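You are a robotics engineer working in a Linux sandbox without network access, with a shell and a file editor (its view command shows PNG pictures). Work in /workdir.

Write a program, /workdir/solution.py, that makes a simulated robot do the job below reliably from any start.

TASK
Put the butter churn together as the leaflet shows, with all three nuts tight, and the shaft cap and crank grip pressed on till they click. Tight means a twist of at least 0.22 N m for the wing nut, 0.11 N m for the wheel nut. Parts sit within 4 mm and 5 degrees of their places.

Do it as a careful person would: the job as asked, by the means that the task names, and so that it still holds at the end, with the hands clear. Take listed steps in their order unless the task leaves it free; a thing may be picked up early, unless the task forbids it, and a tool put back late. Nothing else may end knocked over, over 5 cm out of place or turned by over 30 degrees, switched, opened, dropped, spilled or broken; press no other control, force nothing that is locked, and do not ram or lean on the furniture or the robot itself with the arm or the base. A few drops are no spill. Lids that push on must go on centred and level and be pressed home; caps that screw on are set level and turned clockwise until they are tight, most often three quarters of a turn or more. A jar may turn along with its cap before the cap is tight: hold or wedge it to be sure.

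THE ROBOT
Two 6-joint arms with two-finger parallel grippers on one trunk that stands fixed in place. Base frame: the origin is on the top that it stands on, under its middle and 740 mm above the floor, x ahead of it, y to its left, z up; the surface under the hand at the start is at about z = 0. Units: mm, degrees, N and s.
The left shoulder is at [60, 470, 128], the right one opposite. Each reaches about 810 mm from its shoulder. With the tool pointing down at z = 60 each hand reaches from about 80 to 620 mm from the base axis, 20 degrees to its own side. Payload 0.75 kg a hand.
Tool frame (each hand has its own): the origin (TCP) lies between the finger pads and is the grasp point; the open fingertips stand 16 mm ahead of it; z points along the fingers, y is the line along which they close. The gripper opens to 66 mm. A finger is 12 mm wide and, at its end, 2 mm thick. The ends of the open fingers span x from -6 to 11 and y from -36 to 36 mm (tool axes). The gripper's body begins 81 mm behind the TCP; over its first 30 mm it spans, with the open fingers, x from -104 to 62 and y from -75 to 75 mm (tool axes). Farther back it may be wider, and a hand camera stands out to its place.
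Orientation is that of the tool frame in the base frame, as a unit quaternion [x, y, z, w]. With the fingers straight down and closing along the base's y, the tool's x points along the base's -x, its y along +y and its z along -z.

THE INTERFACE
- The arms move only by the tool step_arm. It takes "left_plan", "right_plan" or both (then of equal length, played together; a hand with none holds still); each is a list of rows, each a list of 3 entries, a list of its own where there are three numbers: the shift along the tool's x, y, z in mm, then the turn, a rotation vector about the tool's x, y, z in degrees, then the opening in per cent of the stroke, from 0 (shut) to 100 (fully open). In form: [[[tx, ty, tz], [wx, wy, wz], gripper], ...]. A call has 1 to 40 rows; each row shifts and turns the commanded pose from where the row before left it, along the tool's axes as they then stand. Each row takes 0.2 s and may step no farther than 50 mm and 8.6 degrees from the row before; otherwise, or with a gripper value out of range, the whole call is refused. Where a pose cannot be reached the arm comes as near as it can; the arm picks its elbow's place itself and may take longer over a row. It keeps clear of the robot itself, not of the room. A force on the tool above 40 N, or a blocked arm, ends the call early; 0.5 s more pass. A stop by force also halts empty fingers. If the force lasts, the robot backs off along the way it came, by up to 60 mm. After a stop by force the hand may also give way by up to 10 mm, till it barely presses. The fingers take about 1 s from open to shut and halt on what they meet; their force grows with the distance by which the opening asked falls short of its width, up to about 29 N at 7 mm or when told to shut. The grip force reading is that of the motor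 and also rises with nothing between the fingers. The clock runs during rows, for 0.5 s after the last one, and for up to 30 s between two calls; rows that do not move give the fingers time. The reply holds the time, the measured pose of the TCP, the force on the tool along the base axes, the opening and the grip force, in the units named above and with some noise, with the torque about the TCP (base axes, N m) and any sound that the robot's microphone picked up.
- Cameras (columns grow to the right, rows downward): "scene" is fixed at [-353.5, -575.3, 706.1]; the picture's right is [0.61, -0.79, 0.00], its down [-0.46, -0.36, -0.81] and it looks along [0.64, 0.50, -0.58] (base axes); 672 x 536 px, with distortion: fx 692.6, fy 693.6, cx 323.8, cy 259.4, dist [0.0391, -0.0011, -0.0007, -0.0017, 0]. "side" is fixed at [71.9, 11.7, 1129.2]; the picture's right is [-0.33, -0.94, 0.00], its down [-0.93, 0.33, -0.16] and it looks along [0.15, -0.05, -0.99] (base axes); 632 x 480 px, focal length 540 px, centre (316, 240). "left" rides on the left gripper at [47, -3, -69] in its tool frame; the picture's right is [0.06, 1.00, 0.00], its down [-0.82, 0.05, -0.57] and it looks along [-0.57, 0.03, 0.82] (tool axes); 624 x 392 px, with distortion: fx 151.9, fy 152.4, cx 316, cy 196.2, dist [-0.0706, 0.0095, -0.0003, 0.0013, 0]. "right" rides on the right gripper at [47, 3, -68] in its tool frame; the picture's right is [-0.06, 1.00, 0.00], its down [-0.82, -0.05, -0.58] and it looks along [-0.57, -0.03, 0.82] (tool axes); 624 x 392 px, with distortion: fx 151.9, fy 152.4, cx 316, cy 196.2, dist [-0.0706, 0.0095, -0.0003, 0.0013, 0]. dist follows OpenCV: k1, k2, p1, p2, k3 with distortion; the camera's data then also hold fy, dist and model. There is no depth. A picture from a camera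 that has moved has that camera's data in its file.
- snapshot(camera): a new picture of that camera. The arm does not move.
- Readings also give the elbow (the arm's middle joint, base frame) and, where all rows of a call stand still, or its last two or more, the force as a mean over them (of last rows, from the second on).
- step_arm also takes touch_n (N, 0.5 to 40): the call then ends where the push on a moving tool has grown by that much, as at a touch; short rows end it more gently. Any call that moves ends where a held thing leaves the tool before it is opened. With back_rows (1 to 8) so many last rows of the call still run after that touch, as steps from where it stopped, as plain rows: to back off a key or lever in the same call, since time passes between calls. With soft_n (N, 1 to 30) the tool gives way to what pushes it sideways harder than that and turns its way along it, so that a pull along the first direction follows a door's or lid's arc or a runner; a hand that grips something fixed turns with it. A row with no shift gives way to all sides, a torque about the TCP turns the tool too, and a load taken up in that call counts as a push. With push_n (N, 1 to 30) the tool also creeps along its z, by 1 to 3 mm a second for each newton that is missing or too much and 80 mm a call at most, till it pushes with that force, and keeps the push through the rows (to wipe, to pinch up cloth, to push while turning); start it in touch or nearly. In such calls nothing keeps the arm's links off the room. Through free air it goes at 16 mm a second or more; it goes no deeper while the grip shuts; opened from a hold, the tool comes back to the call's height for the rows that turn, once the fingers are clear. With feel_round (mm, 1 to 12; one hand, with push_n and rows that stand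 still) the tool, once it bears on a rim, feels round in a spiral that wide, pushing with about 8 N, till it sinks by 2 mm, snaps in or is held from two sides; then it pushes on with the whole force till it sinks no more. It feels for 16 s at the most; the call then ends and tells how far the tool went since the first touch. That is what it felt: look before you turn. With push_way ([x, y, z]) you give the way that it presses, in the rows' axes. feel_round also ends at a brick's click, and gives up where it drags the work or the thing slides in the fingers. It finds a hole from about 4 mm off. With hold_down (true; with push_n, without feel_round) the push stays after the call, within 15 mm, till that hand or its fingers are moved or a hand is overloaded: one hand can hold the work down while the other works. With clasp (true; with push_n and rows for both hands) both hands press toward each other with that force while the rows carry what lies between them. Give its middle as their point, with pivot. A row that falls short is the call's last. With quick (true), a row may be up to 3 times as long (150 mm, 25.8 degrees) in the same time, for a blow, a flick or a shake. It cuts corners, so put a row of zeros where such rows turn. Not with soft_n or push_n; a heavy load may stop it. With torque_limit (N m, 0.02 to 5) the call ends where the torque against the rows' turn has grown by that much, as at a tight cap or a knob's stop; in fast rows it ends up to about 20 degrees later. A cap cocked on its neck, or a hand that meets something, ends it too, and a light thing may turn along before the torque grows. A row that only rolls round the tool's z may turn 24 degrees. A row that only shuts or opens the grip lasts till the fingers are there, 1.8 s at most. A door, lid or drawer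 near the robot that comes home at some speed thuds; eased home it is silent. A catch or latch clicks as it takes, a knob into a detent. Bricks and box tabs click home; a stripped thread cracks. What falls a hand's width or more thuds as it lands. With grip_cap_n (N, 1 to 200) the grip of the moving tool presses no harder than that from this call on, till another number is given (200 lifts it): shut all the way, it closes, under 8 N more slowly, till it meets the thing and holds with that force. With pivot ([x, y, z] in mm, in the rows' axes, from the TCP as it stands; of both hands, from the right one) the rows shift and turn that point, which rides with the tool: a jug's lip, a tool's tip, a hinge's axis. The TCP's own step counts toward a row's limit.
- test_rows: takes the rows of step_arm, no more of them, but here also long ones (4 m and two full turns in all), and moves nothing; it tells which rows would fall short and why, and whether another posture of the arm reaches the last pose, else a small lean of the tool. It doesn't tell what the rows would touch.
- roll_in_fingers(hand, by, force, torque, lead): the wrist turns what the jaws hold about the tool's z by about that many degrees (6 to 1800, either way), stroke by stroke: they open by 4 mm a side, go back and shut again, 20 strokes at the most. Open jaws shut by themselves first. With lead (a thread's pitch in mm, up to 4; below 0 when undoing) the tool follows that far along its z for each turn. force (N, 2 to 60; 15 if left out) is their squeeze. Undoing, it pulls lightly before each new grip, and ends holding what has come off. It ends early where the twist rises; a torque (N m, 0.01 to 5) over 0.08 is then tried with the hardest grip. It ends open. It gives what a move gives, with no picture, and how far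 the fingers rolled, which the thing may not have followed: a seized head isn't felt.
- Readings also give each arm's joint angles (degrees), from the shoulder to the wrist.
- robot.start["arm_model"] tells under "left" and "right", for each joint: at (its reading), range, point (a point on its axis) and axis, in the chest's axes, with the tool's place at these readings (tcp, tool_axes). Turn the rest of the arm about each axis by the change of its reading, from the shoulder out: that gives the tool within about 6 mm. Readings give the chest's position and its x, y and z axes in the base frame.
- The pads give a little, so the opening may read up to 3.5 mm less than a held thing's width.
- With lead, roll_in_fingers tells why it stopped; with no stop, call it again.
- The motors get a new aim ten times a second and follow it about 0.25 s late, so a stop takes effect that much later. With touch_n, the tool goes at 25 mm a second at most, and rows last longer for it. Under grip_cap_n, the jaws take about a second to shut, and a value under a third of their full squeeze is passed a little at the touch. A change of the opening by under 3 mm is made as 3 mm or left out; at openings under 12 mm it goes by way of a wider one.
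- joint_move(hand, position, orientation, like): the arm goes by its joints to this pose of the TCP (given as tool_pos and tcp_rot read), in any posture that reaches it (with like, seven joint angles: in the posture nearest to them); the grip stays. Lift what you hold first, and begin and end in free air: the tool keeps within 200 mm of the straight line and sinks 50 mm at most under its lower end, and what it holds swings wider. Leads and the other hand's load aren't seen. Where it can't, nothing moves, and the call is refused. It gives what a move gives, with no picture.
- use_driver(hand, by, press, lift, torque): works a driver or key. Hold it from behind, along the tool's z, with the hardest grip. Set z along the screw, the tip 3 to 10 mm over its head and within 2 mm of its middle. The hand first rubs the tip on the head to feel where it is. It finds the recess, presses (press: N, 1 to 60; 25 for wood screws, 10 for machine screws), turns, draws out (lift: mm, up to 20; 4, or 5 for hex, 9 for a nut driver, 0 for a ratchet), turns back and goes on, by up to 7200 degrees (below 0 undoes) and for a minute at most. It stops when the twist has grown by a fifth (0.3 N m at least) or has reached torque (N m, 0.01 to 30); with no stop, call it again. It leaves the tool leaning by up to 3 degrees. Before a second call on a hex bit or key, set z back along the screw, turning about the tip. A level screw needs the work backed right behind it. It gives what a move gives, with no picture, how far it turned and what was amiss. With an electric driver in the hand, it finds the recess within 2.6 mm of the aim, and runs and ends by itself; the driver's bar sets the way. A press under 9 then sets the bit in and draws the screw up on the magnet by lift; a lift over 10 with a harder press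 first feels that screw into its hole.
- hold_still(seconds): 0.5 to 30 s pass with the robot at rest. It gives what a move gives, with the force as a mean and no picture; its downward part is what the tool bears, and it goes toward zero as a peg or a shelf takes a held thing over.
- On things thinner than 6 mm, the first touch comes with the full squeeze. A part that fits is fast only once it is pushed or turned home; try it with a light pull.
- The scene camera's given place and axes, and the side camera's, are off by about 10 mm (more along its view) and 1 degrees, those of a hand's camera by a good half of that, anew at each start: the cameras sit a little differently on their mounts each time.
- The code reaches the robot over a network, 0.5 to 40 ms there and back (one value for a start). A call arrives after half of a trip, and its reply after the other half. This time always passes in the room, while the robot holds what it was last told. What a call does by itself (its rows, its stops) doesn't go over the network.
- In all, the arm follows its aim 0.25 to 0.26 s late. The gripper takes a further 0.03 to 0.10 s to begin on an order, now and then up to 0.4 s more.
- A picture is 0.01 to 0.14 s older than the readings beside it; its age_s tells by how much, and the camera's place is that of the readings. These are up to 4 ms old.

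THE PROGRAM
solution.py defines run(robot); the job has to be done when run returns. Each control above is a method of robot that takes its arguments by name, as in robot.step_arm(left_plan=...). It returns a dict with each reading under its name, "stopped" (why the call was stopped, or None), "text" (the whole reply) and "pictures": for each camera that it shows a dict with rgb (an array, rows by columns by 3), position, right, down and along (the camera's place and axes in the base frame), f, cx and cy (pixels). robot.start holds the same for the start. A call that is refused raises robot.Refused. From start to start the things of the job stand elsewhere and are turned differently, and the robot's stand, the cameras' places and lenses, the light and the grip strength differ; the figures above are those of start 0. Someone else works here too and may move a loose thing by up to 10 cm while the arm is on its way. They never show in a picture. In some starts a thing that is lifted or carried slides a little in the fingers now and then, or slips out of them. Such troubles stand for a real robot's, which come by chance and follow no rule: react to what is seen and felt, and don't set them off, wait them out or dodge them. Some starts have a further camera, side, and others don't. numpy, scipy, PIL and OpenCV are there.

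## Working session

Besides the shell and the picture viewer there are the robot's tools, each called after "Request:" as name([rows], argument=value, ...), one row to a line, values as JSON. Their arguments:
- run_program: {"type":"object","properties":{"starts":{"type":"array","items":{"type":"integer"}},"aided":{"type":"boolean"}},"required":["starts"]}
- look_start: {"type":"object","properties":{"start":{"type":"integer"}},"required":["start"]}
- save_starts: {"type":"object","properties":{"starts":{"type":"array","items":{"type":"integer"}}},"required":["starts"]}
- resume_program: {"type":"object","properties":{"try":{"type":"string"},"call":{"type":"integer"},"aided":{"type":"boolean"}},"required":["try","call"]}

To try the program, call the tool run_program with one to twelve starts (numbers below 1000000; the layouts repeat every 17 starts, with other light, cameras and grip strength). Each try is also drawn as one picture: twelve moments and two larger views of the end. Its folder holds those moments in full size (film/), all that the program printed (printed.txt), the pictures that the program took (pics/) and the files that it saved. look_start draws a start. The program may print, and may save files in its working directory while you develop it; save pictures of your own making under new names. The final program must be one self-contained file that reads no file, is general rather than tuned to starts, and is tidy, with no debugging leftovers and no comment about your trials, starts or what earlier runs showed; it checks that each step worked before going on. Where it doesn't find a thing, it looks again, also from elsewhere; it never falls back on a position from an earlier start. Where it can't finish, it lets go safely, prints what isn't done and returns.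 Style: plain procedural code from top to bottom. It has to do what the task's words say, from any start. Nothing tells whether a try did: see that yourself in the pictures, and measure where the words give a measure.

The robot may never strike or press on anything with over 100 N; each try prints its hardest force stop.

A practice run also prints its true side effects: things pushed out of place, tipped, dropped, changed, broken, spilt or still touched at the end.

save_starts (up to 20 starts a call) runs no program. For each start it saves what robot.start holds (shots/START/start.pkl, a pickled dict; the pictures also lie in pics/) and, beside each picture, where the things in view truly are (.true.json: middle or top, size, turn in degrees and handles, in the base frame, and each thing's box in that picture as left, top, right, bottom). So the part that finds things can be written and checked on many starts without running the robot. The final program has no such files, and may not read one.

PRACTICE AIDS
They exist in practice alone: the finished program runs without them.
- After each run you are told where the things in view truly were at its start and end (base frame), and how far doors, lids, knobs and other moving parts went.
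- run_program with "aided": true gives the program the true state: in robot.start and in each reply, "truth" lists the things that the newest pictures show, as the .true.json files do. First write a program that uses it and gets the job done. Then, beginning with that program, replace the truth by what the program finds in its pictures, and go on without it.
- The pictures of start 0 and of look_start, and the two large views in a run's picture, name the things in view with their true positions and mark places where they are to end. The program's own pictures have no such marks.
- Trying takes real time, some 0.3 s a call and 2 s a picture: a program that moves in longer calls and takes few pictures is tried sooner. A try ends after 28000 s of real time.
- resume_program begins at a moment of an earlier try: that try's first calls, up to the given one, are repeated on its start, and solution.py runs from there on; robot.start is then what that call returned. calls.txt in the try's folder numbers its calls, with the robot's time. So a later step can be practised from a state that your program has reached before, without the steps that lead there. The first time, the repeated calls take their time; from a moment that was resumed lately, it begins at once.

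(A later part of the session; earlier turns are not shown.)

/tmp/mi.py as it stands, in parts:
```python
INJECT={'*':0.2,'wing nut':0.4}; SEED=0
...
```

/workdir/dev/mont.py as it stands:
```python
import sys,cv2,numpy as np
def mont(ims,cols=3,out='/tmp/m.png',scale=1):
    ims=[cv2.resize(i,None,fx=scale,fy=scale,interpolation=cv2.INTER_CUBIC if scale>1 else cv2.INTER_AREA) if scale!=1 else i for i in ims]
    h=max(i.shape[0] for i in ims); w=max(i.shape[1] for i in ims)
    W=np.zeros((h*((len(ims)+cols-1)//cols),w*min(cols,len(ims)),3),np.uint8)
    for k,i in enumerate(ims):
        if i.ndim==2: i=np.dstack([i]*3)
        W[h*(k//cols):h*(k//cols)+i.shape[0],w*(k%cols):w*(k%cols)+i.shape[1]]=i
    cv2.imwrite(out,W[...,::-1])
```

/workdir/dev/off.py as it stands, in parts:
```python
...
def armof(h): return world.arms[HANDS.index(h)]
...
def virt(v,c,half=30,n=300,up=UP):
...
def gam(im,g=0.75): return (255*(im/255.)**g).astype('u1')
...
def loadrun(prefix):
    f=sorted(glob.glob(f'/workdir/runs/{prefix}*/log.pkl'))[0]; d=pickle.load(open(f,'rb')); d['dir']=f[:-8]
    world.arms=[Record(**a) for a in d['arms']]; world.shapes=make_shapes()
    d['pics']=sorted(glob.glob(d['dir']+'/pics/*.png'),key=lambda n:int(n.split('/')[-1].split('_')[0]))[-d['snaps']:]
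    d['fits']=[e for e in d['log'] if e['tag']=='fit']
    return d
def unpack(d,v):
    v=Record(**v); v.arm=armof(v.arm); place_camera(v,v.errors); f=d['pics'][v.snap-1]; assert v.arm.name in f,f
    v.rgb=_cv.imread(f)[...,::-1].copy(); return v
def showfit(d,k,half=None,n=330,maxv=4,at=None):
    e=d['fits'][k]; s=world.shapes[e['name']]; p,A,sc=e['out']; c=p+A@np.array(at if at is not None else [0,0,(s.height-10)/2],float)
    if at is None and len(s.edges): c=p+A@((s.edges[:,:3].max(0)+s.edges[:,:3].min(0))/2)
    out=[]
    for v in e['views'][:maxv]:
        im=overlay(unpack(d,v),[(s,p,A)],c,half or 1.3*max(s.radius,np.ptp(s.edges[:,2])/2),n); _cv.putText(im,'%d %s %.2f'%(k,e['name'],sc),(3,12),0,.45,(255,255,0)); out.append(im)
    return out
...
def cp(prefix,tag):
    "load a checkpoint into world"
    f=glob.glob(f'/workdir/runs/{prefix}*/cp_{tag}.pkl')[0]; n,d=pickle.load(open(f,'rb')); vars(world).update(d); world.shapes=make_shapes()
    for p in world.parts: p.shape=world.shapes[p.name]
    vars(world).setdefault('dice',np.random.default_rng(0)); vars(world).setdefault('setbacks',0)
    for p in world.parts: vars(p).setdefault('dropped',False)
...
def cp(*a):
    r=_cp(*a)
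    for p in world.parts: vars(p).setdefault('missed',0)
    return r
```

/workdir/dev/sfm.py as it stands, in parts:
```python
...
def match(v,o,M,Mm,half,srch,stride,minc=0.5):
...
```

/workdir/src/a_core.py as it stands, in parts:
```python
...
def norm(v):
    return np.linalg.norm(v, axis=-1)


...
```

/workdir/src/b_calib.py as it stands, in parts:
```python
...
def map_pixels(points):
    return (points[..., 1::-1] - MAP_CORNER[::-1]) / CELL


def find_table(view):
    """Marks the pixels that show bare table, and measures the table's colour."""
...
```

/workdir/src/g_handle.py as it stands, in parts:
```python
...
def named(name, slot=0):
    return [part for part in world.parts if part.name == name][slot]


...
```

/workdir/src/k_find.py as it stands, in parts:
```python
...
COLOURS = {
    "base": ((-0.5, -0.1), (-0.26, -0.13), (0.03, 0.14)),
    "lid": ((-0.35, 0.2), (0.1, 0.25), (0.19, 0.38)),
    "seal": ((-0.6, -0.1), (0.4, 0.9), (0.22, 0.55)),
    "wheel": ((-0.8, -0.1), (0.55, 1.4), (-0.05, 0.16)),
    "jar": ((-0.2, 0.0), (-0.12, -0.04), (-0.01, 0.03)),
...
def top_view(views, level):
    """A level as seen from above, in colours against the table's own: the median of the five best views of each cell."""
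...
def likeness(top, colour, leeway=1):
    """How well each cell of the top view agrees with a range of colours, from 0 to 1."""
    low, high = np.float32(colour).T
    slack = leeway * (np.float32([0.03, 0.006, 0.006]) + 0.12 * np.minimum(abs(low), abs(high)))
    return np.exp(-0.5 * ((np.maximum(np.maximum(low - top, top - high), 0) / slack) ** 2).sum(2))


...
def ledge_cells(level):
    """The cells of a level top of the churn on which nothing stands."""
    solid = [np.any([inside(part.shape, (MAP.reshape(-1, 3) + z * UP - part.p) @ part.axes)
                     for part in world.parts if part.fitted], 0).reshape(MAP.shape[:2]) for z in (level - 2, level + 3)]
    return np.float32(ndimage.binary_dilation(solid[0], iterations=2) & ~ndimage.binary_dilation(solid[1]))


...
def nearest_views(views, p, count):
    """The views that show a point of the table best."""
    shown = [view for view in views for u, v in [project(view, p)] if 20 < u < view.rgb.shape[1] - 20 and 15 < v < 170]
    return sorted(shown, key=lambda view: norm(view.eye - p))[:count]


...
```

```bash
cd /workdir; cat > dev/f.sh <<'E'
#!/bin/bash
# dev/f.sh RUN nth-inject lines
awk -v n=${2:-1} '/INJECT/{c++} c>=n' /workdir/runs/$1/notes.txt | grep -v "settle\|sink\|guess\|in place\|  hold\|closely\|stroke\|HEARD\|churn lid\| shaft \[\|afresh\|  off\|^[0-9|]*    " | cut -c1-${W:-200} | head -${3:-40}
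E
chmod +x dev/f.sh; dev/f.sh 058_start166 1 28; echo; dev/f.sh 058_start174 1 20; echo; dev/f.sh 058_start177 1 30
```

```text
705|145 INJECT wing nut 61 62 [286.78 156.86 210.18] from base [ 25.74  69.91 210.18]
706|145 SLIP wing nut 0.0 [286.87 157.37 210.26] base [261.04  86.96   0.  ] <rel(191,-37) z22.0 y17.0 t1; rel(71,0) z140.0 y156.0 t0>
706|145 TROUBLE the wing nut has slipped out of the fingers
713|148 seated? wing nut home [ 1.51 -3.35 -0.47] 0.15 high [ 3.22 -1.6  13.42] 0.17 tilt 0.3 <rel(-58,3) z136.0 y-93.0 t16; rel(71,0) z140.0 y156.0 t0>
735|158 examine wing nut 0 [680.19 -36.3    0.  ] [0. 0. 1.] -64.48 0.00 <rel(-58,3) z136.0 y-93.0 t16; rel(71,0) z140.0 y156.0 t0>
877|224 TROUBLE the pinion is not to be found
889|229 examine wing nut 2 [291.37 -96.11  12.66] [-0.83 -0.09 -0.55] -90.4 0.30 <rel(-58,3) z136.0 y-93.0 t16; rel(71,0) z140.0 y156.0 t0>
889|229 shift wing nut right 0 0 [291.37 -96.11  12.66] -> [ 80.  100.    7.8] [-0.58  0.82  0.  ]
892|230 hover wing nut right 0 0.22
892|230 TROUBLE the wing nut is not where it was
904|235 examine wing nut 2 [288.38 -96.24  12.61] [-0.81 -0.22 -0.54] -82.36 0.31 <rel(-58,3) z136.0 y-93.0 t16; rel(71,0) z140.0 y156.0 t0>
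904|235 shift wing nut right 0 0 [288.38 -96.24  12.61] -> [ 80.  100.    7.8] [-0.56  0.83 -0.  ]
907|236 hover wing nut right 0 0.29
913|237 at grasp [-0.66 -1.83  0.71] 0.25
915|237 TROUBLE the fingers do not get round the wing nut
929|242 examine wing nut 2 [291.01 -94.74  12.66] [-0.78 -0.29 -0.55] -95.91 0.34 <rel(-58,3) z136.0 y-93.0 t16; rel(71,0) z140.0 y156.0 t0>
929|242 shift wing nut left -30 0 [291.01 -94.74  12.66] -> [300.  480.    7.8] [ 0.96 -0.28  0.  ]
933|243 hover wing nut left -30 0.22
933|243 TROUBLE the wing nut is not where it was
944|248 examine wing nut 2 [286.87 -90.23  12.46] [-0.37 -0.77 -0.52] -19.83 0.30 <rel(-58,3) z136.0 y-93.0 t16; rel(71,0) z140.0 y156.0 t0>
944|248 shift wing nut right 20 0 [286.87 -90.23  12.46] -> [ 80.  140.    7.8] [0.25 0.97 0.  ]
947|249 hover wing nut right 20 0.35
955|250 at grasp [-0.58 -1.85  0.16] 0.26
957|250 TROUBLE the fingers do not get round the wing nut
970|255 examine wing nut 2 [291.57 -95.98  12.67] [-0.83 -0.08 -0.55] -89.13 0.32 <rel(-58,3) z136.0 y-93.0 t16; rel(71,0) z140.0 y156.0 t0>
970|255 shift wing nut right 0 0 [291.57 -95.98  12.67] -> [ 80.  100.    7.8] [-0.6  0.8  0. ]
973|256 hover wing nut right 0 0.22
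973|256 TROUBLE the wing nut is not where it was

834|205 INJECT wing nut 43 43 [246.07 147.66 189.96] from base [-15.08  75.44 189.96]
835|205 SLIP wing nut 0.0 [246.28 147.47 190.08] base [261.15  72.22   0.  ] <rel(-177,-111) z28.0 y81.0 t1; rel(73,-0) z140.0 y110.0 t0>
835|205 TROUBLE the wing nut has slipped out of the fingers
843|208 seated? wing nut home [ 1.72 -1.67  0.2 ] 0.13 high [ 0.51 -0.41 -7.27] 0.17 tilt 1.2 <at(217,158) z-1.0 y-67.0 t157; rel(73,-0) z140.0 y110.0 t0>
870|220 examine wing nut 2 [ 68.26 144.14   7.72] [0.88 0.48 0.01] 118.57 0.48 <at(217,158) z-1.0 y-67.0 t157; rel(73,-0) z140.0 y110.0 t0>
870|220 shift wing nut left -39 -7 [ 68.26 144.14   7.72] -> [140.   220.     0.56] [0.07 0.01 1.  ]
873|221 hover wing nut left -39 0.20
873|221 TROUBLE the wing nut is not where it was
884|226 examine wing nut 2 [ 69.34 142.88   7.73] [0.86 0.51 0.01] 120.78 0.48 <at(217,158) z-1.0 y-67.0 t157; rel(73,-0) z140.0 y110.0 t0>
884|226 shift wing nut left -39 -7 [ 69.34 142.88   7.73] -> [140.   220.     0.57] [0.07 0.01 1.  ]
887|227 hover wing nut left -39 0.12
887|227 TROUBLE the wing nut is not where it was
898|232 examine wing nut 2 [ 70.31 142.69   7.73] [0.81 0.58 0.01] 125.54 0.48 <at(217,158) z-1.0 y-67.0 t157; rel(73,-0) z140.0 y110.0 t0>
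898|232 shift wing nut left -39 0 [ 70.31 142.69   7.73] -> [140.   220.     0.57] [0.07 0.02 1.  ]
901|233 hover wing nut left -39 0.12
901|233 TROUBLE the wing nut is not where it was
911|238 examine wing nut 2 [ 79.63 142.12   7.77] [0.2  0.98 0.01] 168.63 0.38 <at(217,158) z-1.0 y-67.0 t157; rel(73,-0) z140.0 y110.0 t0>
915|240 examine cork 2 [ 76.09 156.55   0.  ] [0. 0. 1.] 0.0 0.79 <at(71,157) z0.0 y-52.0 t0>
915|240 shift cork left 0 0 [ 76.09 156.55   0.  ] -> [220. 280.   0.] [0. 0. 1.]
918|241 hover cork left 0 0.81

643|164 INJECT wing nut 37 48 [338.77  37.17 176.85] from base [  7.34 -90.53 176.85]
644|164 SLIP wing nut 0.0 [338.47  37.76 177.15] base [331.43 127.7    0.  ] <at(502,-81) z0.0 y-168.0 t90; rel(-125,80) z21.0 y-115.0 t1>
644|164 TROUBLE the wing nut has slipped out of the fingers
652|167 seated? wing nut home [ 1.51 -0.53 -0.05] 0.08 high [-3.06 -0.43  0.17] 0.05 tilt 0.2 <at(502,-81) z0.0 y-168.0 t90; rel(-88,33) z10.0 y19.0 t0>
794|233 TROUBLE the wing nut is not to be found
806|238 examine wing nut 2 [504.5  -89.84   7.82] [-0.19  0.98 -0.  ] -168.79 0.56 <at(502,-81) z0.0 y-168.0 t90; rel(-88,33) z10.0 y19.0 t0>
806|238 shift wing nut right 0 -7 [504.5  -89.84   7.82] -> [ 60.   100.     7.82] [ 0.52 -0.86 -0.  ]
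809|239 hover wing nut right 0 0.61
815|240 at grasp [ 0.17 -0.72  1.56] 0.61
816|240 shut 34.8 36
817|241 hold wing nut [-0.01  0.99  0.04] [0.03 0.03 0.08] 0.59
819|242 stations 77.47 [324.86 -45.98  77.47] [324.86 -45.98  77.47]
830|243 set down [ 1.29 -0.94  0.1 ] [-1.1  0.7 14.1]
834|244 rests [59.1  98.94  7.84] 0.55 <at(61,89) z-6.0 y31.0 t90; rel(-88,33) z10.0 y19.0 t0>
840|246 examine wing nut 2 [58.08 98.76  7.82] [ 0.51 -0.86 -0.  ] 30.76 0.57 <at(61,89) z-6.0 y31.0 t90; rel(-88,33) z10.0 y19.0 t0>
840|246 shift wing nut left -30 0 [58.08 98.76  7.82] -> [180.   260.     7.82] [ 0.49  0.87 -0.  ]
844|247 hover wing nut left -30 0.65
852|248 at grasp [ 0.97  0.14 -1.91] 0.67
853|248 shut 34.8 36
854|249 hold wing nut [-0.47 -0.58 -0.28] [-1.91 -0.05  3.15] 0.68
858|251 hold wing nut [-0.23  0.34  0.24] [-0.22 -0.72  0.45] 0.7
865|251 set down [-0.73  0.42 -1.65] [ 0.5 -1.  11.6]
869|252 rests [179.13 257.33   7.84] 0.68 <at(182,266) z-6.0 y149.0 t90; rel(-88,33) z10.0 y19.0 t0>
873|254 examine wing nut 2 [179.09 257.81   7.83] [ 0.52  0.86 -0.01] 148.87 0.56 <at(182,266) z-6.0 y149.0 t90; rel(-88,33) z10.0 y19.0 t0>
873|254 shift wing nut left -39 0 [179.09 257.81   7.83] -> [180.   260.     0.71] [0.04 0.08 1.  ]
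876|255 hover wing nut left -39 0.66
883|256 at grasp [ 0.88  0.63 -2.66] 0.67
884|256 shut 34.9 36
885|257 hold wing nut [0.33 0.58 0.29] [-0.27  0.02  0.38] 0.66
887|258 stations 86.36 [130.97 251.26  86.36] [130.97 251.26  86.36]
```

```bash
cd /workdir; export W=170; dev/f.sh 058_start169 1 7; echo ...; dev/f.sh 058_start169 2 16; echo; dev/f.sh 058_start171 1 16; echo; dev/f.sh 058_start175 1 8;  echo ...; dev/f.sh 058_start175 2 22
```

```text
763|182 INJECT wing nut 36 43 [274.84  -4.17 173.63] from base [  5.83 -85.79 173.63]
764|182 SLIP wing nut 0.0 [275.03  -4.18 173.96] base [269.02  81.61   0.  ] <at(554,-367) z0.0 y130.0 t90; rel(111,-112) z22.0 y-112.0 t1>
764|182 TROUBLE the wing nut has slipped out of the fingers
771|185 seated? wing nut home [-1.79 -2.21  0.11] 0.15 high [-3.34 -1.23  1.86] 0.16 tilt 0.2 <at(554,-367) z0.0 y130.0 t90; rel(87,-33) z10.0 y41.0 t0>
804|199 examine wing nut 4 [267.17 -10.82  10.  ] [0. 0. 1.] 40.03 0.57 <at(554,-367) z0.0 y130.0 t90; rel(87,-33) z10.0 y41.0 t0>
804|199 shift wing nut left -30 0 [267.17 -10.82  10.  ] -> [100. 160.   0.] [0. 0. 1.]
808|200 hover wing nut left -30 0.68
...
1054|247 INJECT wing nut 19 20 [246.42 151.86 191.74] from base [-24.27  69.91 191.74]
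1055|247 SLIP wing nut 0.0 [246.63 151.27 191.84] base [270.69  81.94   0.  ] <rel(-99,-167) z28.0 y-144.0 t0; rel(72,-0) z140.0 y-164.0 t0>
1055|247 TROUBLE the wing nut has slipped out of the fingers
1063|250 seated? wing nut home [-0.02  0.28  0.01] 0.12 high [-0.77  1.33 -2.37] 0.14 tilt 0.1 <rel(-71,-27) z10.0 y-94.0 t0; rel(72,-0) z140.0 y-164.0 t0>
1096|264 examine wing nut 4 [221.18 139.73  10.  ] [0. 0. 1.] 86.29 0.61 <rel(-71,-27) z10.0 y-94.0 t0; rel(72,-0) z140.0 y-164.0 t0>
1096|264 TROUBLE the wing nut cannot be taken
1185|305 examine wing nut 4 [221.05 139.86  10.  ] [0. 0. 1.] 85.84 0.63 <rel(-71,-27) z10.0 y-94.0 t0; rel(72,-0) z140.0 y-164.0 t0>
1185|305 TROUBLE the wing nut cannot be taken
1275|346 examine wing nut 4 [221.28 140.05  10.  ] [0. 0. 1.] 85.93 0.61 <rel(-71,-27) z10.0 y-94.0 t0; rel(72,-0) z140.0 y-164.0 t0>
1275|346 TROUBLE the wing nut cannot be taken
1422|415 TROUBLE the pinion is not to be found
1436|420 examine wing nut 2 [ 412.33 -200.42   12.67] [-0.64 -0.53 -0.55] -46.47 0.34 <rel(-71,-27) z10.0 y-94.0 t0; rel(72,-0) z140.0 y-164.0 t0>
1436|420 shift wing nut right 0 0 [ 412.33 -200.42   12.67] -> [ 60.  100.    7.8] [-0.68  0.73 -0.  ]
1439|421 hover wing nut right 0 0.33
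1454|422 at grasp [-1.11 -0.68 -0.56] 0.31
1455|422 shut 25.8 36

1003|213 INJECT pinion 22 25 [336.   158.29 209.07] from base [ 18.16  55.36 209.07]
1004|213 SLIP pinion 0.0 [336.41 157.8  209.36] base [317.84 102.92   0.  ] <rel(-196,36) z28.0 y141.0 t0>
1004|213 TROUBLE the pinion has slipped out of the fingers
1012|216 seated? pinion home [-0.52 -1.5   0.32] 0.01 high [ 0.37 -1.19 19.35] 0.07 tilt 3.9 <at(81,352) z-4.0 y-79.0 t90>
1040|228 examine pinion 2 [ 70.21 369.31  12.8 ] [-0.07 -1.    0.  ] -93.94 0.34 <at(81,352) z-4.0 y-79.0 t90>
1065|240 examine pinion 2 [ 66.46 369.2   12.8 ] [-0.1 -1.   0. ] -95.62 0.40 <at(81,352) z-4.0 y-79.0 t90>
1091|252 examine pinion 2 [ 82.91 369.39  12.8 ] [ 0.15 -0.99  0.  ] -81.59 0.33 <at(81,352) z-4.0 y-79.0 t90>
1091|252 shift pinion left -39 0 [ 82.91 369.39  12.8 ] -> [ 80.   220.     0.66] [0.07 0.06 1.  ]
1094|253 hover pinion left -39 0.34
1101|254 at grasp [-1.55 -0.16  0.58] 0.30
1102|254 shut 15.5 26.5
1104|254 TROUBLE the fingers have not got hold of the pinion
1115|259 examine pinion 2 [ 79.57 369.37  12.8 ] [-0.09 -1.    0.  ] -94.96 0.34 <at(86,352) z-4.0 y-84.0 t90>
1115|259 shift pinion left -39 0 [ 79.57 369.37  12.8 ] -> [ 80.   220.     0.66] [0.07 0.06 1.  ]
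1118|260 hover pinion left -39 0.36
1127|261 at grasp [ 29.21   6.24 -40.96] 0.36

655|155 INJECT wing nut 29 43 [234.12  59.69 184.97] from base [-32.05 -20.39 184.97]
656|155 SLIP wing nut 0.0 [233.51  60.49 185.17] base [266.18  80.08   0.  ] <rel(98,-131) z24.0 y44.0 t1; rel(72,1) z140.0 y165.0 t0>
656|155 TROUBLE the wing nut has slipped out of the fingers
664|158 seated? wing nut home [-1.57  2.54 -0.34] 0.10 high [-0.45  1.6  -6.89] 0.15 tilt 0.3 <rel(18,-50) z139.0 y172.0 t0; rel(72,1) z140.0 y165.0 t0>
691|170 examine wing nut 2 [225.41  45.26 139.  ] [0. 0. 1.] 172.21 0.57 <rel(18,-50) z139.0 y172.0 t0; rel(72,1) z140.0 y165.0 t0>
694|171 hover wing nut left 0 0.61
703|172 at grasp [ 1.23  1.65 -0.38] 0.57
704|172 shut 14.8 15.6
...
971|212 INJECT pinion 22 24 [282.89  53.88 201.92] from base [ 17.89 -26.49 201.92]
972|212 SLIP pinion 0.0 [283.2   53.97 201.81] base [265.    80.37   0.  ] <rel(509,-132) z27.0 y159.0 t0>
972|212 TROUBLE the pinion has slipped out of the fingers
984|215 seated? pinion home [-0.79 -1.98  0.1 ] 0.02 high [ 1.55 -1.42 19.13] 0.11 tilt 4.6 <rel(83,47) z10.0 y-30.0 t0>
1007|225 examine pinion 0 [678.11   5.11   0.  ] [0. 0. 1.] 0.0 0.00 <rel(83,47) z10.0 y-30.0 t0>
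1036|237 examine pinion 2 [103.56 142.03  16.9 ] [ 0.71 -0.01 -0.71] 178.93 0.04 <rel(83,47) z10.0 y-30.0 t0>
1063|249 examine pinion 2 [176.58 239.23   0.  ] [0. 0. 1.] -85.68 0.05 <rel(83,47) z10.0 y-30.0 t0>
1063|249 TROUBLE the pinion cannot be made out
1092|262 examine pinion 0 [ 699.58 -101.7     0.  ] [0. 0. 1.] 89.61 0.00 <rel(83,47) z10.0 y-30.0 t0>
1118|273 examine pinion 1 [730.47 181.82  12.8 ] [1.   0.08 0.  ] 4.59 0.11 <rel(83,47) z10.0 y-30.0 t0>
1140|283 examine pinion 0 [ 710.39 -116.31    0.  ] [0. 0. 1.] 89.79 0.00 <rel(83,47) z10.0 y-30.0 t0>
1140|283 TROUBLE the pinion cannot be made out
1176|298 examine pinion 2 [ 53.61 179.24  16.9 ] [ 0.    0.71 -0.71] -90.2 0.06 <rel(83,47) z10.0 y-30.0 t0>
1197|308 examine pinion 0 [687.   128.34   0.  ] [0. 0. 1.] 0.0 0.00 <rel(83,47) z10.0 y-30.0 t0>
1226|320 examine pinion 2 [128.97 141.91  12.8 ] [0.24 0.97 0.  ] 76.16 0.04 <rel(83,47) z10.0 y-30.0 t0>
1226|320 TROUBLE the pinion cannot be made out
1260|335 examine pinion 2 [369.32 179.08  12.8 ] [1.   0.01 0.  ] 0.46 0.42 <rel(83,47) z10.0 y-30.0 t0>
1288|347 examine pinion 2 [442.66 374.95  12.8 ] [0.79 0.61 0.  ] 37.5 0.34 <rel(83,47) z10.0 y-30.0 t0>
1288|347 shift pinion left -39 0 [442.66 374.95  12.8 ] -> [380.   320.     0.66] [-0.04  0.08  1.  ]
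1291|348 hover pinion left -39 0.27
1297|349 at grasp [-0.39 -0.55  0.95] 0.15
1299|349 TROUBLE the fingers do not get round the pinion
```

```bash
cd /workdir; export W=170; dev/f.sh 058_start173 1 14; echo ...; dev/f.sh 058_start173 2 22; echo; dev/f.sh 058_start167 1 14; echo; dev/f.sh 058_start170 1 22;  echo ...; dev/f.sh 058_start165 2 8; echo ...; dev/f.sh 058_start168 1 8; echo ...;  dev/f.sh 058_start177 2 12
```

```text
637|153 INJECT wing nut 38 43 [323.95  23.37 179.  ] from base [ 41.36 -60.62 179.  ]
638|153 SLIP wing nut 0.0 [324.25  22.97 179.01] base [282.59  83.99   0.  ] <rel(-52,147) z22.0 y-118.0 t1; at(540,-346) z-6.0 y-177.0 t90>
638|153 TROUBLE the wing nut has slipped out of the fingers
645|156 seated? wing nut home [1.66 0.04 1.03] 0.08 high [-0.33 -1.87 16.74] 0.16 tilt 5.8 <at(346,-112) z-5.0 y-45.0 t124; at(540,-346) z-6.0 y-177.0 t90>
672|168 examine wing nut 2 [ 354.73 -106.56   12.7 ] [-0.59 -0.58 -0.56] -44.96 0.75 <at(346,-112) z-5.0 y-45.0 t124; at(540,-346) z-6.0 y-177.0 t90>
672|168 shift wing nut right 0 0 [ 354.73 -106.56   12.7 ] -> [100.  100.    7.8] [-0.65  0.76  0.  ]
675|169 hover wing nut right 0 0.67
689|170 at grasp [ 0.77 -0.46 -0.53] 0.70
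690|170 shut 34.6 36
691|171 hold wing nut [-1.51  1.49 -0.14] [ 0.13  0.01 -3.79] 0.7
693|172 stations 77.35 [200.6  -37.17  77.35] [94.88 28.88 77.35]
701|173 set down [ 1.42 -0.82 -0.9 ] [-0.2 -2.9  5.9]
705|174 rests [99.73 98.    7.82] 0.57 <at(90,106) z-6.0 y-135.0 t90; at(540,-346) z-6.0 y-177.0 t90>
710|176 examine wing nut 2 [99.73 97.76  7.98] [-0.73  0.68 -0.03] -132.22 0.58 <at(90,106) z-6.0 y-135.0 t90; at(540,-346) z-6.0 y-177.0 t90>
...
1458|303 INJECT cap 14 18 [371.42 128.42 192.27] from base [ 88.77  42.85 192.27]
1459|303 SLIP cap 0.0 [370.31 129.91 192.65] base [282.66  85.57   0.  ] <rel(-25,-284) z25.0 y-180.0 t1>
1459|303 TROUBLE the cap has slipped out of the fingers
1467|306 pinion 84.97 0.42 <rel(-1,0) z151.0 y85.0 t0>
1467|306 seated? cap home [ 0.05 -0.68 -1.1 ] 0.19 high [-0.23 -0.94  3.  ] 0.06 tilt 0.2 <at(310,175) z0.0 y-133.0 t180>
1495|318 examine cap 2 [567.32 138.93   8.  ] [0.1 1.  0. ] 84.53 0.32 <at(310,175) z0.0 y-133.0 t180>
1495|318 shift cap left -20 0 [567.32 138.93   8.  ] -> [300. 480.   8.] [-0.1 -1.   0. ]
1498|319 hover cap left -20 0.24
1498|319 TROUBLE the cap is not where it was
1504|322 pinion 85.09 0.39 <rel(-1,0) z151.0 y85.0 t0>
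1508|324 examine cap 2 [583.29 134.85   8.  ] [0.13 0.99 0.  ] 82.65 0.31 <at(310,175) z0.0 y-133.0 t180>
1508|324 TROUBLE the cap cannot be taken
1514|327 pinion 84.91 0.41 <rel(-1,0) z151.0 y85.0 t0>
1598|365 examine cap 4 [311.75 174.25  14.2 ] [-0. -0. -1.] -0.01 0.84 <at(310,175) z0.0 y-133.0 t180>
1598|365 shift cap left -39 0 [311.75 174.25  14.2 ] -> [300.   480.     9.74] [-0.34 -0.94 -0.09]
1601|366 hover cap left -39 0.93
1609|367 at grasp [ 0.54  0.82 -0.88] 0.93
1610|367 shut 15.0 16
1611|368 hold cap [-0.14  0.52 -0.16] [0.01 0.01 0.01] 0.89
1615|370   near, far 33.26 33.49 0.71 0.73 0.89
1615|370 hold cap [ 0.    0.13 -0.06] [-0.01  0.04 -0.01] 0.71
1618|370 set down [-0.63 -0.21 -1.19] [0.2 1.7 6.2]

1522|312 INJECT grip 32 33 [367.   115.07 247.47] from base [ 77.6   14.1  247.47]
1523|312 SLIP grip 0.0 [367.41 114.97 246.48] base [289.4  100.97   0.  ] <rel(190,23) z31.0 y-3.0 t0>
1523|312 TROUBLE the grip has slipped out of the fingers
1532|316 pin 0 [0.1  0.19 0.29]
1532|316 wheel -39.66 <rel(-1,-51) z151.0 y-40.0 t0>
1532|316 seated? grip home [ 4.32 -3.9  -0.15] 0.12 high [ 4.61 -4.51 -1.7 ] 0.15 tilt 0.1 <rel(-17,-69) z159.0 y35.0 t16>
1560|328 examine grip 2 [337.55 105.81 139.  ] [0. 0. 1.] 0.0 0.33 <rel(-17,-69) z159.0 y35.0 t16>
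1588|340 examine grip 2 [313.54  81.81 146.5 ] [0.72 0.69 0.07] 43.53 0.37 <rel(-19,-67) z160.0 y31.0 t19>
1615|352 examine grip 2 [-66.69 325.97   7.5 ] [-0.04 -1.    0.07] -92.45 0.23 <rel(-19,-67) z160.0 y31.0 t19>
1615|352 TROUBLE the grip cannot be made out
1623|356 pin 0 [0.11 0.14 0.21]
1623|356 wheel -39.63 <rel(-1,-51) z151.0 y-40.0 t0>
1623|356 Traceback (most recent call last):
  File "solution.py", line 3063, in run

1303|274 INJECT wheel nut 27 37 [326.25  44.39 192.96] from base [ 10.69 -53.99 192.96]
1304|274 SLIP wheel nut 0.0 [326.36  44.69 192.87] base [315.56  98.38   0.  ] <rel(118,-138) z22.0 y133.0 t1>
1304|274 TROUBLE the wheel nut has slipped out of the fingers
1313|278 pin -1 [0.05 0.07 0.53]
1313|278 wheel -88.82 <rel(-0,51) z151.0 y-88.0 t0>
1313|278 seated? wheel nut home [-1.86 -1.48 -0.24] 0.11 high [-2.99 -1.86  4.94] 0.12 tilt 0.2 <at(149,12) z-6.0 y94.0 t72>
1342|290 examine wheel nut 2 [139.52  13.15   7.4 ] [ 0.95 -0.    0.32] -0.3 0.48 <at(149,12) z-6.0 y94.0 t72>
1342|290 shift wheel nut left 30 -7 [139.52  13.15   7.4 ] -> [160.   -20.     0.35] [-0.   -0.05  1.  ]
1346|291 hover wheel nut left 30 0.50
1352|292 at grasp [0.35 0.06 0.04] 0.58
1353|292 shut 22.2 23
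1354|293 hold wheel nut [ 0.31  0.12 -0.11] [0.06 0.   0.09] 0.71
1356|294   near, far 16.14 24.01 0.35 0.69 0.71
1356|294   near, far 16.14 32.0 0.35 0.71 0.71
1356|294 hold wheel nut [1.61 1.31 4.96] [-10.4    6.84   9.31] 0.71
1356|294 stations 81.43 [ 94.88 -28.78  81.43] [ 94.88 -28.78  81.43]
1359|295 hold wheel nut [-0.46  0.28  0.03] [ 0.   -0.04 -0.  ] 0.75
1359|295 TROUBLE the wheel nut has slid in the fingers
1360|296 put back wheel nut [160. -20.   0.]
1360|296 stations 83.98 [ 98.02 -73.67  83.98] [ 98.02 -73.67  83.98]
1362|297 hold wheel nut [0.2  0.05 0.09] [ 0.01  0.09 -0.01] 0.81
1365|297 set down [-1.05  0.16 -2.29] [-0.4 -2.2  2.3]
...
1151|292 INJECT wing nut 45 45 [291.77 188.66 187.05] from base [-34.85  63.88 187.05]
1152|292 SLIP wing nut 0.0 [292.15 188.75 186.83] base [326.62 124.78   0.  ] <rel(-128,146) z25.0 y-84.0 t1; rel(-72,-0) z140.0 y-165.0 t0>
1152|292 TROUBLE the wing nut has slipped out of the fingers
1160|295 seated? wing nut home [-0.12 -2.27 -0.4 ] 0.10 high [ 0.06 -0.42 -6.61] 0.16 tilt 2.2 <rel(54,8) z137.0 y84.0 t9; rel(-72,-0) z140.0 y-165.0 t0>
1188|307 examine wing nut 2 [294.21 168.48 139.  ] [0. 0. 1.] 84.82 0.45 <rel(54,8) z137.0 y84.0 t9; rel(-72,-0) z140.0 y-165.0 t0>
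1192|308 hover wing nut left 0 0.50
1198|309 at grasp [-0.57 -0.67  0.35] 0.51
1199|309 shut 14.8 15.6
...
464|117 INJECT wing nut 21 29 [159.36  25.21 163.95] from base [-64.85 -69.32 163.95]
465|117 SLIP wing nut 0.0 [159.99  26.22 163.97] base [224.2   94.53   0.  ] <rel(102,154) z20.0 y-81.0 t1; at(390,15) z0.0 y-23.0 t90>
465|117 TROUBLE the wing nut has slipped out of the fingers
473|120 seated? wing nut home [-1.97  1.6   0.26] 0.09 high [-1.94  1.77  4.17] 0.09 tilt 0.1 <at(162,-20) z-5.0 y11.0 t124; at(390,15) z0.0 y-23.0 t90>
505|134 examine wing nut 4 [161.07 -12.56  12.73] [ 0.14 -0.81 -0.56] 11.23 0.54 <at(162,-20) z-5.0 y11.0 t124; at(390,15) z0.0 y-23.0 t90>
505|134 shift wing nut left 0 0 [161.07 -12.56  12.73] -> [300.  460.    7.8] [-0.36  0.93 -0.  ]
510|135 hover wing nut left 0 0.54
518|136 at grasp [ 0.89 -0.42  0.78] 0.56
...
1170|341 INJECT wing nut 26 27 [305.36 196.6  188.3 ] from base [-25.7   67.94 188.3 ]
1171|341 SLIP wing nut 0.0 [305.07 197.39 188.21] base [331.06 128.66   0.  ] <rel(-72,1) z140.0 y170.0 t0; rel(-88,33) z10.0 y19.0 t0>
1171|341 TROUBLE the wing nut has slipped out of the fingers
1178|344 seated? wing nut home [-1.56 -2.5  -0.39] 0.13 high [-0.49 -3.17 23.33] 0.14 tilt 0.5 <rel(-72,1) z140.0 y170.0 t0; rel(-88,33) z10.0 y19.0 t0>
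1255|380 examine wing nut 2 [235.79 -27.42   7.82] [ 0.73 -0.69 -0.  ] 46.51 0.48 <rel(-72,1) z140.0 y170.0 t0; rel(-88,33) z10.0 y19.0 t0>
1255|380 shift wing nut right -39 7 [235.79 -27.42   7.82] -> [200.    20.     0.69] [-0.08  0.03  1.  ]
1258|381 hover wing nut right -39 0.18
1258|381 TROUBLE the wing nut is not where it was
1270|386 examine wing nut 2 [236.14 -26.83   7.78] [ 0.68 -0.73  0.  ] 43.19 0.38 <rel(-72,1) z140.0 y170.0 t0; rel(-88,33) z10.0 y19.0 t0>
1270|386 shift wing nut right -39 7 [236.14 -26.83   7.78] -> [200.    20.     0.64] [-0.08  0.03  1.  ]
1273|387 hover wing nut right -39 0.26
1273|387 TROUBLE the wing nut is not where it was
```

```bash
cd /workdir; cat > dev/t107.py <<'E'
import re,glob,numpy as np,collections
T=collections.defaultdict(list); F=collections.defaultdict(list)
for f in sorted(glob.glob('/workdir/runs/05[0-9]_*/notes.txt')):
    for l in open(f):
        m=re.match(r'\d+\|\d+ examine ([a-z ]+) (\d) \[(.*?)\] \[(.*?)\] \S+ (\S+) <(.*)>',l)
        if not m or m[1] in('shaft','base') or m[2]=='0': continue
        p=np.array(m[3].split(),float); ax=np.array(m[4].split(),float); s=float(m[5])
        if p[2]>25 or 'old' in m[6] or 'no truth' in m[6]:
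            if 'old' in m[6] and p[2]<25: F[m[1]].append((s,f[14:26]))
            continue
        ts=re.findall(r'at\((-?\d+),(-?\d+)\) z\S+ y\S+ t(\d+)',m[6])
        c=p+ax*{'grip':24,'wing nut':10}.get(m[1],8)
        near=[t for t in ts if np.hypot(float(t[0])-c[0],float(t[1])-c[1])<22]
        if near: T[m[1],'up' if near[0][2] in '012' else 'lie'].append((s,f[14:26]))
        elif not ('rel' in m[6] and 9<p[2]): F[m[1]].append((s,f[14:26]))
for k in sorted(T):
    s=sorted(T[k]); print(k,len(s),np.round(np.percentile([a for a,_ in s],[5,25,50]),2),[(a,b[2:3]+b[9:]) for a,b in s[:4]])
for k in sorted(F): print('PHANTOM',k,len(F[k]),[(a,b[2:3]+b[9:]) for a,b in sorted(set(F[k]))[::-1][:14]])
E
python3 dev/t107.py
```

```text
('cap', 'lie') 4 [0.57 0.68 0.76] [(0.54, '4129'), (0.72, '4129'), (0.79, '4129'), (0.84, '8173')]
('cap', 'up') 68 [0.56 0.65 0.7 ] [(0.52, '7158'), (0.54, '8170'), (0.55, '2107'), (0.56, '3110')]
('cork', 'lie') 1 [0.55 0.55 0.55] [(0.55, '4130')]
('cork', 'up') 69 [0.65 0.71 0.75] [(0.61, '7158'), (0.63, '8165'), (0.64, '2107'), (0.64, '296/')]
('grip', 'lie') 91 [0.6  0.71 0.76] [(0.55, '7159'), (0.55, '8171'), (0.56, '8176'), (0.6, '4120')]
('grip', 'up') 51 [0.82 0.88 0.9 ] [(0.7, '297/'), (0.8, '7158'), (0.82, '2104'), (0.83, '3110')]
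('jar', 'up') 94 [0.29 0.34 0.37] [(0.25, '4120'), (0.27, '296/'), (0.27, '7154'), (0.27, '8165')]
('lid', 'lie') 4 [0.26 0.27 0.29] [(0.26, '4131'), (0.27, '4131'), (0.3, '4131'), (0.31, '4131')]
('lid', 'up') 91 [0.7  0.73 0.76] [(0.68, '296/'), (0.69, '7160'), (0.69, '8176'), (0.7, '298/')]
('paddle', 'lie') 2 [0.36 0.37 0.38] [(0.36, '4129'), (0.4, '4127')]
('paddle', 'up') 125 [0.65 0.7  0.72] [(0.61, '7152'), (0.63, '296/'), (0.64, '8165'), (0.65, '296/')]
('pinion', 'lie') 30 [0.21 0.23 0.28] [(0.13, '4130'), (0.2, '4130'), (0.22, '4130'), (0.22, '4130')]
('pinion', 'up') 65 [0.37 0.42 0.46] [(0.29, '3109'), (0.34, '4120'), (0.34, '6142'), (0.37, '7162')]
('seal', 'up') 72 [0.85 0.9  0.92] [(0.83, '8165'), (0.85, '296/'), (0.85, '297/'), (0.85, '3110')]
('spacer', 'up') 70 [0.72 0.76 0.81] [(0.6, '3110'), (0.67, '296/'), (0.68, '2107'), (0.72, '4129')]
('wheel', 'up') 68 [0.41 0.45 0.49] [(0.37, '296/'), (0.37, '7162'), (0.39, '7158'), (0.4, '2104')]
('wheel nut', 'lie') 1 [0.48 0.48 0.48] [(0.48, '8170')]
('wheel nut', 'up') 95 [0.44 0.49 0.53] [(0.39, '4128'), (0.42, '8176'), (0.43, '296/'), (0.44, '3109')]
('wing nut', 'lie') 189 [0.52 0.57 0.6 ] [(0.3, '4125'), (0.45, '296/'), (0.47, '3117'), (0.49, '3109')]
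('wing nut', 'up') 126 [0.54 0.59 0.62] [(0.25, '7160'), (0.5, '3117'), (0.51, '296/'), (0.51, '296/')]
PHANTOM cap 27 [(0.43, '2106'), (0.42, '2106'), (0.41, '2106'), (0.41, '2100'), (0.4, '2106'), (0.39, '2106'), (0.38, '2106'), (0.37, '2100'), (0.34, '2106'), (0.32, '8173'), (0.32, '2106'), (0.31, '8173'), (0.31, '2106'), (0.29, '2106')]
PHANTOM grip 28 [(0.52, '7160'), (0.44, '7160'), (0.39, '7160'), (0.36, '7160'), (0.35, '7160'), (0.3, '7160'), (0.28, '7160'), (0.26, '7160'), (0.24, '7160'), (0.23, '8167'), (0.18, '7160'), (0.17, '7160'), (0.16, '7160'), (0.15, '7160')]
PHANTOM jar 4 [(0.01, '3108'), (-0.0, '7158'), (-0.01, '296/'), (-0.02, '8174')]
PHANTOM lid 4 [(0.08, '7163'), (0.07, '4129'), (0.07, '3119'), (0.04, '2107')]
PHANTOM paddle 10 [(0.36, '2104'), (0.34, '6142'), (0.1, '6151'), (0.06, '7152'), (0.05, '4126'), (0.05, '3118'), (0.05, '3109'), (0.04, '6142'), (0.04, '3112'), (0.03, '2104')]
PHANTOM pinion 36 [(0.41, '7156'), (0.39, '7156'), (0.23, '7156'), (0.22, '7156'), (0.21, '7156'), (0.2, '4130'), (0.15, '4130'), (0.14, '7156'), (0.13, '7156'), (0.12, '7156'), (0.12, '7154'), (0.12, '4130'), (0.1, '7156'), (0.09, '7156')]
PHANTOM seal 2 [(0.02, '4127'), (-0.01, '2102')]
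PHANTOM spacer 2 [(0.05, '8176'), (0.03, '3117')]
PHANTOM wheel 1 [(0.07, '4125')]
PHANTOM wheel nut 1 [(0.14, '6145')]
PHANTOM wing nut 29 [(0.49, '8177'), (0.48, '8177'), (0.48, '8174'), (0.47, '8165'), (0.46, '8165'), (0.45, '8177'), (0.42, '8177'), (0.41, '8177'), (0.39, '8177'), (0.38, '8177'), (0.38, '8174'), (0.37, '8165'), (0.35, '8177'), (0.32, '6150')]
```

```bash
cd /workdir; cat > dev/t108.py <<'E'
exec(open('/workdir/dev/off.py').read())
ims=[]
for run,step,name,slot,after,rel,lv in (('058_start177','s8','wing nut',0,652,(-88,33),10),('058_start175','s12','pinion',0,984,(83,47),10),('058_start174','s9','wing nut',1,843,(-90,-21),10),('058_start166','s9','wing nut',1,713,(-58,3),139)):
    d=loadrun(run); F=[e for e in d['log'] if e['tag']=='find']
    c=min(e['call'] for e in F if e['call']>after)
    V=[unpack(d,e['view']) for e in F if e['call']==c]
    for v in V: find_table(v)
    cp(run,step)
    for v in V: v.arm=armof(v.arm.name)
    part=named(name,slot); part.dropped=True; part.found=False; base=named('base')
    true=base.p+base.axes@[*rel,lv+7]; print(run,len(V),'true',true)
    top=top_view(V,lv); i,j=map_pixels(base.p)[::-1].round().astype(int); S=np.s_[i-50:i+50,j-50:j+50]
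    like=likeness(top,COLOURS[name])*(1-likeness(top,COLOURS['base' if lv<50 else 'lid']))
    col=np.clip(np.dstack([top[...,0]+top[...,1]*.66+top[...,2]*.33,top[...,0]-top[...,1]*.33+top[...,2]*.33,top[...,0]-top[...,1]*.33-top[...,2]*.66]),-3,1)
    row=[cv2.resize(np.uint8(np.clip(np.exp(col[S])*170,0,255)),(250,250),interpolation=0),cv2.resize(np.uint8(np.dstack([like[S],like[S],ledge_cells(lv)[S]*.5])*255),(250,250),interpolation=0)]
    near=nearest_views(V,true,10); row+=[gam(virt(v,true,45,250)[0]) for v in near[:6]]
    row+=[np.zeros((250,250,3),'u1')]*(8-len(row)); ims.append(np.hstack(row))
cv2.imwrite('/tmp/m.png',np.vstack(ims)[...,::-1])
E
python3 dev/t108.py
```

```text
058_start177 34 true [331.02  33.72  17.  ]
058_start175 10 true [192.13 141.91  17.  ]
058_start174 10 true [299.89 -11.68  17.  ]
058_start166 10 true [239.09  33.19 146.  ]
```

View /tmp/m.png

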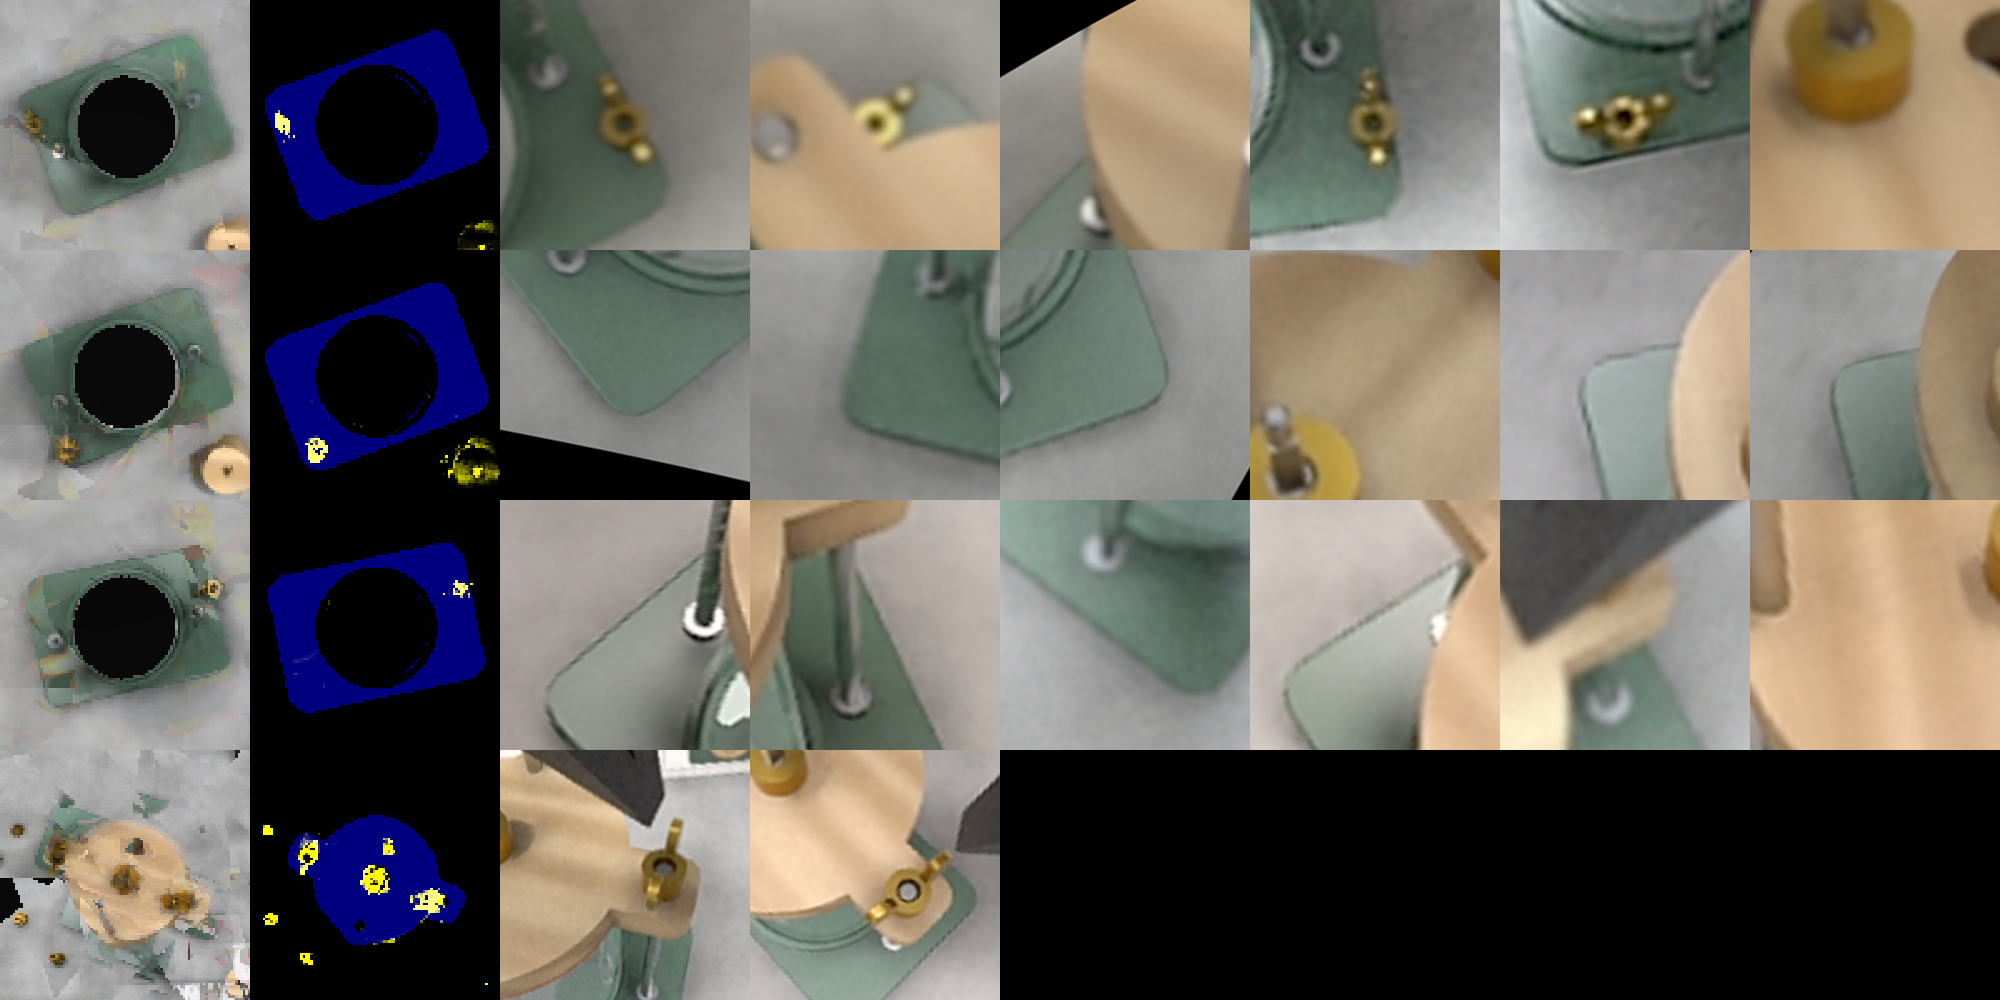

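```bash
cd /workdir; python3 - <<'E'
import re,glob,numpy as np
out=[]
for f in sorted(glob.glob('runs/0[345][0-9]_*/notes.txt')):
    L=open(f).read().split('\n')
    for i,l in enumerate(L):
        m=re.match(r'\d+\|\d+ SLIP ([a-z ]+) \S+ \[(.*?)\] base \[(.*?)\]',l)
        if m and not any('INJECT' in x for x in L[max(i-3,0):i]):
            p=np.array(m[2].split(),float); b=np.array(m[3].split(),float)
            out.append((round(np.linalg.norm((p-b)[:2])),round(p[2]),m[1],f[5:8]+f[14:17]))
print(len(out)); print(sorted(out))
E
cat > dev/t109.py <<'E'
exec(open('/workdir/dev/off.py').read())
d=loadrun('058_start171'); cp('058_start171','s12')
S={}
for k,e in enumerate(d['fits']):
    if e['call'] in(1040,1091,1115) and e['name']=='pinion':
        if e['call'] not in S or e['out'][2]>d['fits'][S[e['call']]]['out'][2]: S[e['call']]=k
ims=[]
for c,k in S.items(): ims+=showfit(d,k,45,300)
cv2.imwrite('/tmp/m.png',np.hstack(ims)[...,::-1])
E
python3 dev/t109.py
```

```text
34
[(30, 160, 'paddle', '04447/'), (44, 148, 'seal', '04445/'), (49, 158, 'seal', '04445/'), (53, 231, 'wheel nut', '057152'), (54, 215, 'wheel nut', '04984/'), (107, 246, 'grip', '04658/'), (124, 94, 'wing nut', '054123'), (139, 186, 'shaft', '04645/'), (172, 45, 'seal', '04445/'), (172, 281, 'wing nut', '04759/'), (179, 52, 'wheel', '04871/'), (184, 44, 'wing nut', '04652/'), (189, 115, 'wing nut', '056145'), (190, 32, 'wing nut', '04451/'), (191, 90, 'wing nut', '04984/'), (197, 20, 'wing nut', '04982/'), (202, 74, 'wing nut', '04658/'), (210, 44, 'wing nut', '053113'), (215, 47, 'wheel', '057154'), (216, 116, 'wheel', '04446/'), (218, 47, 'seal', '04445/'), (220, 148, 'grip', '04763/'), (243, 90, 'wheel', '04982/'), (258, 156, 'lid', '057160'), (262, 60, 'lid', '057160'), (282, 202, 'jar', '04764/'),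 (296, 146, 'lid', '04449/'), (300, 80, 'wing nut', '04656/'), (369, 50, 'wheel', '057154'), (398, 111, 'seal', '05297/'), (425, 115, 'pinion', '057156'), (464, 38, 'wing nut', '04649/'), (499, 41, 'wing nut', '057154'), (643, 55, 'wheel', '04446/')]
```

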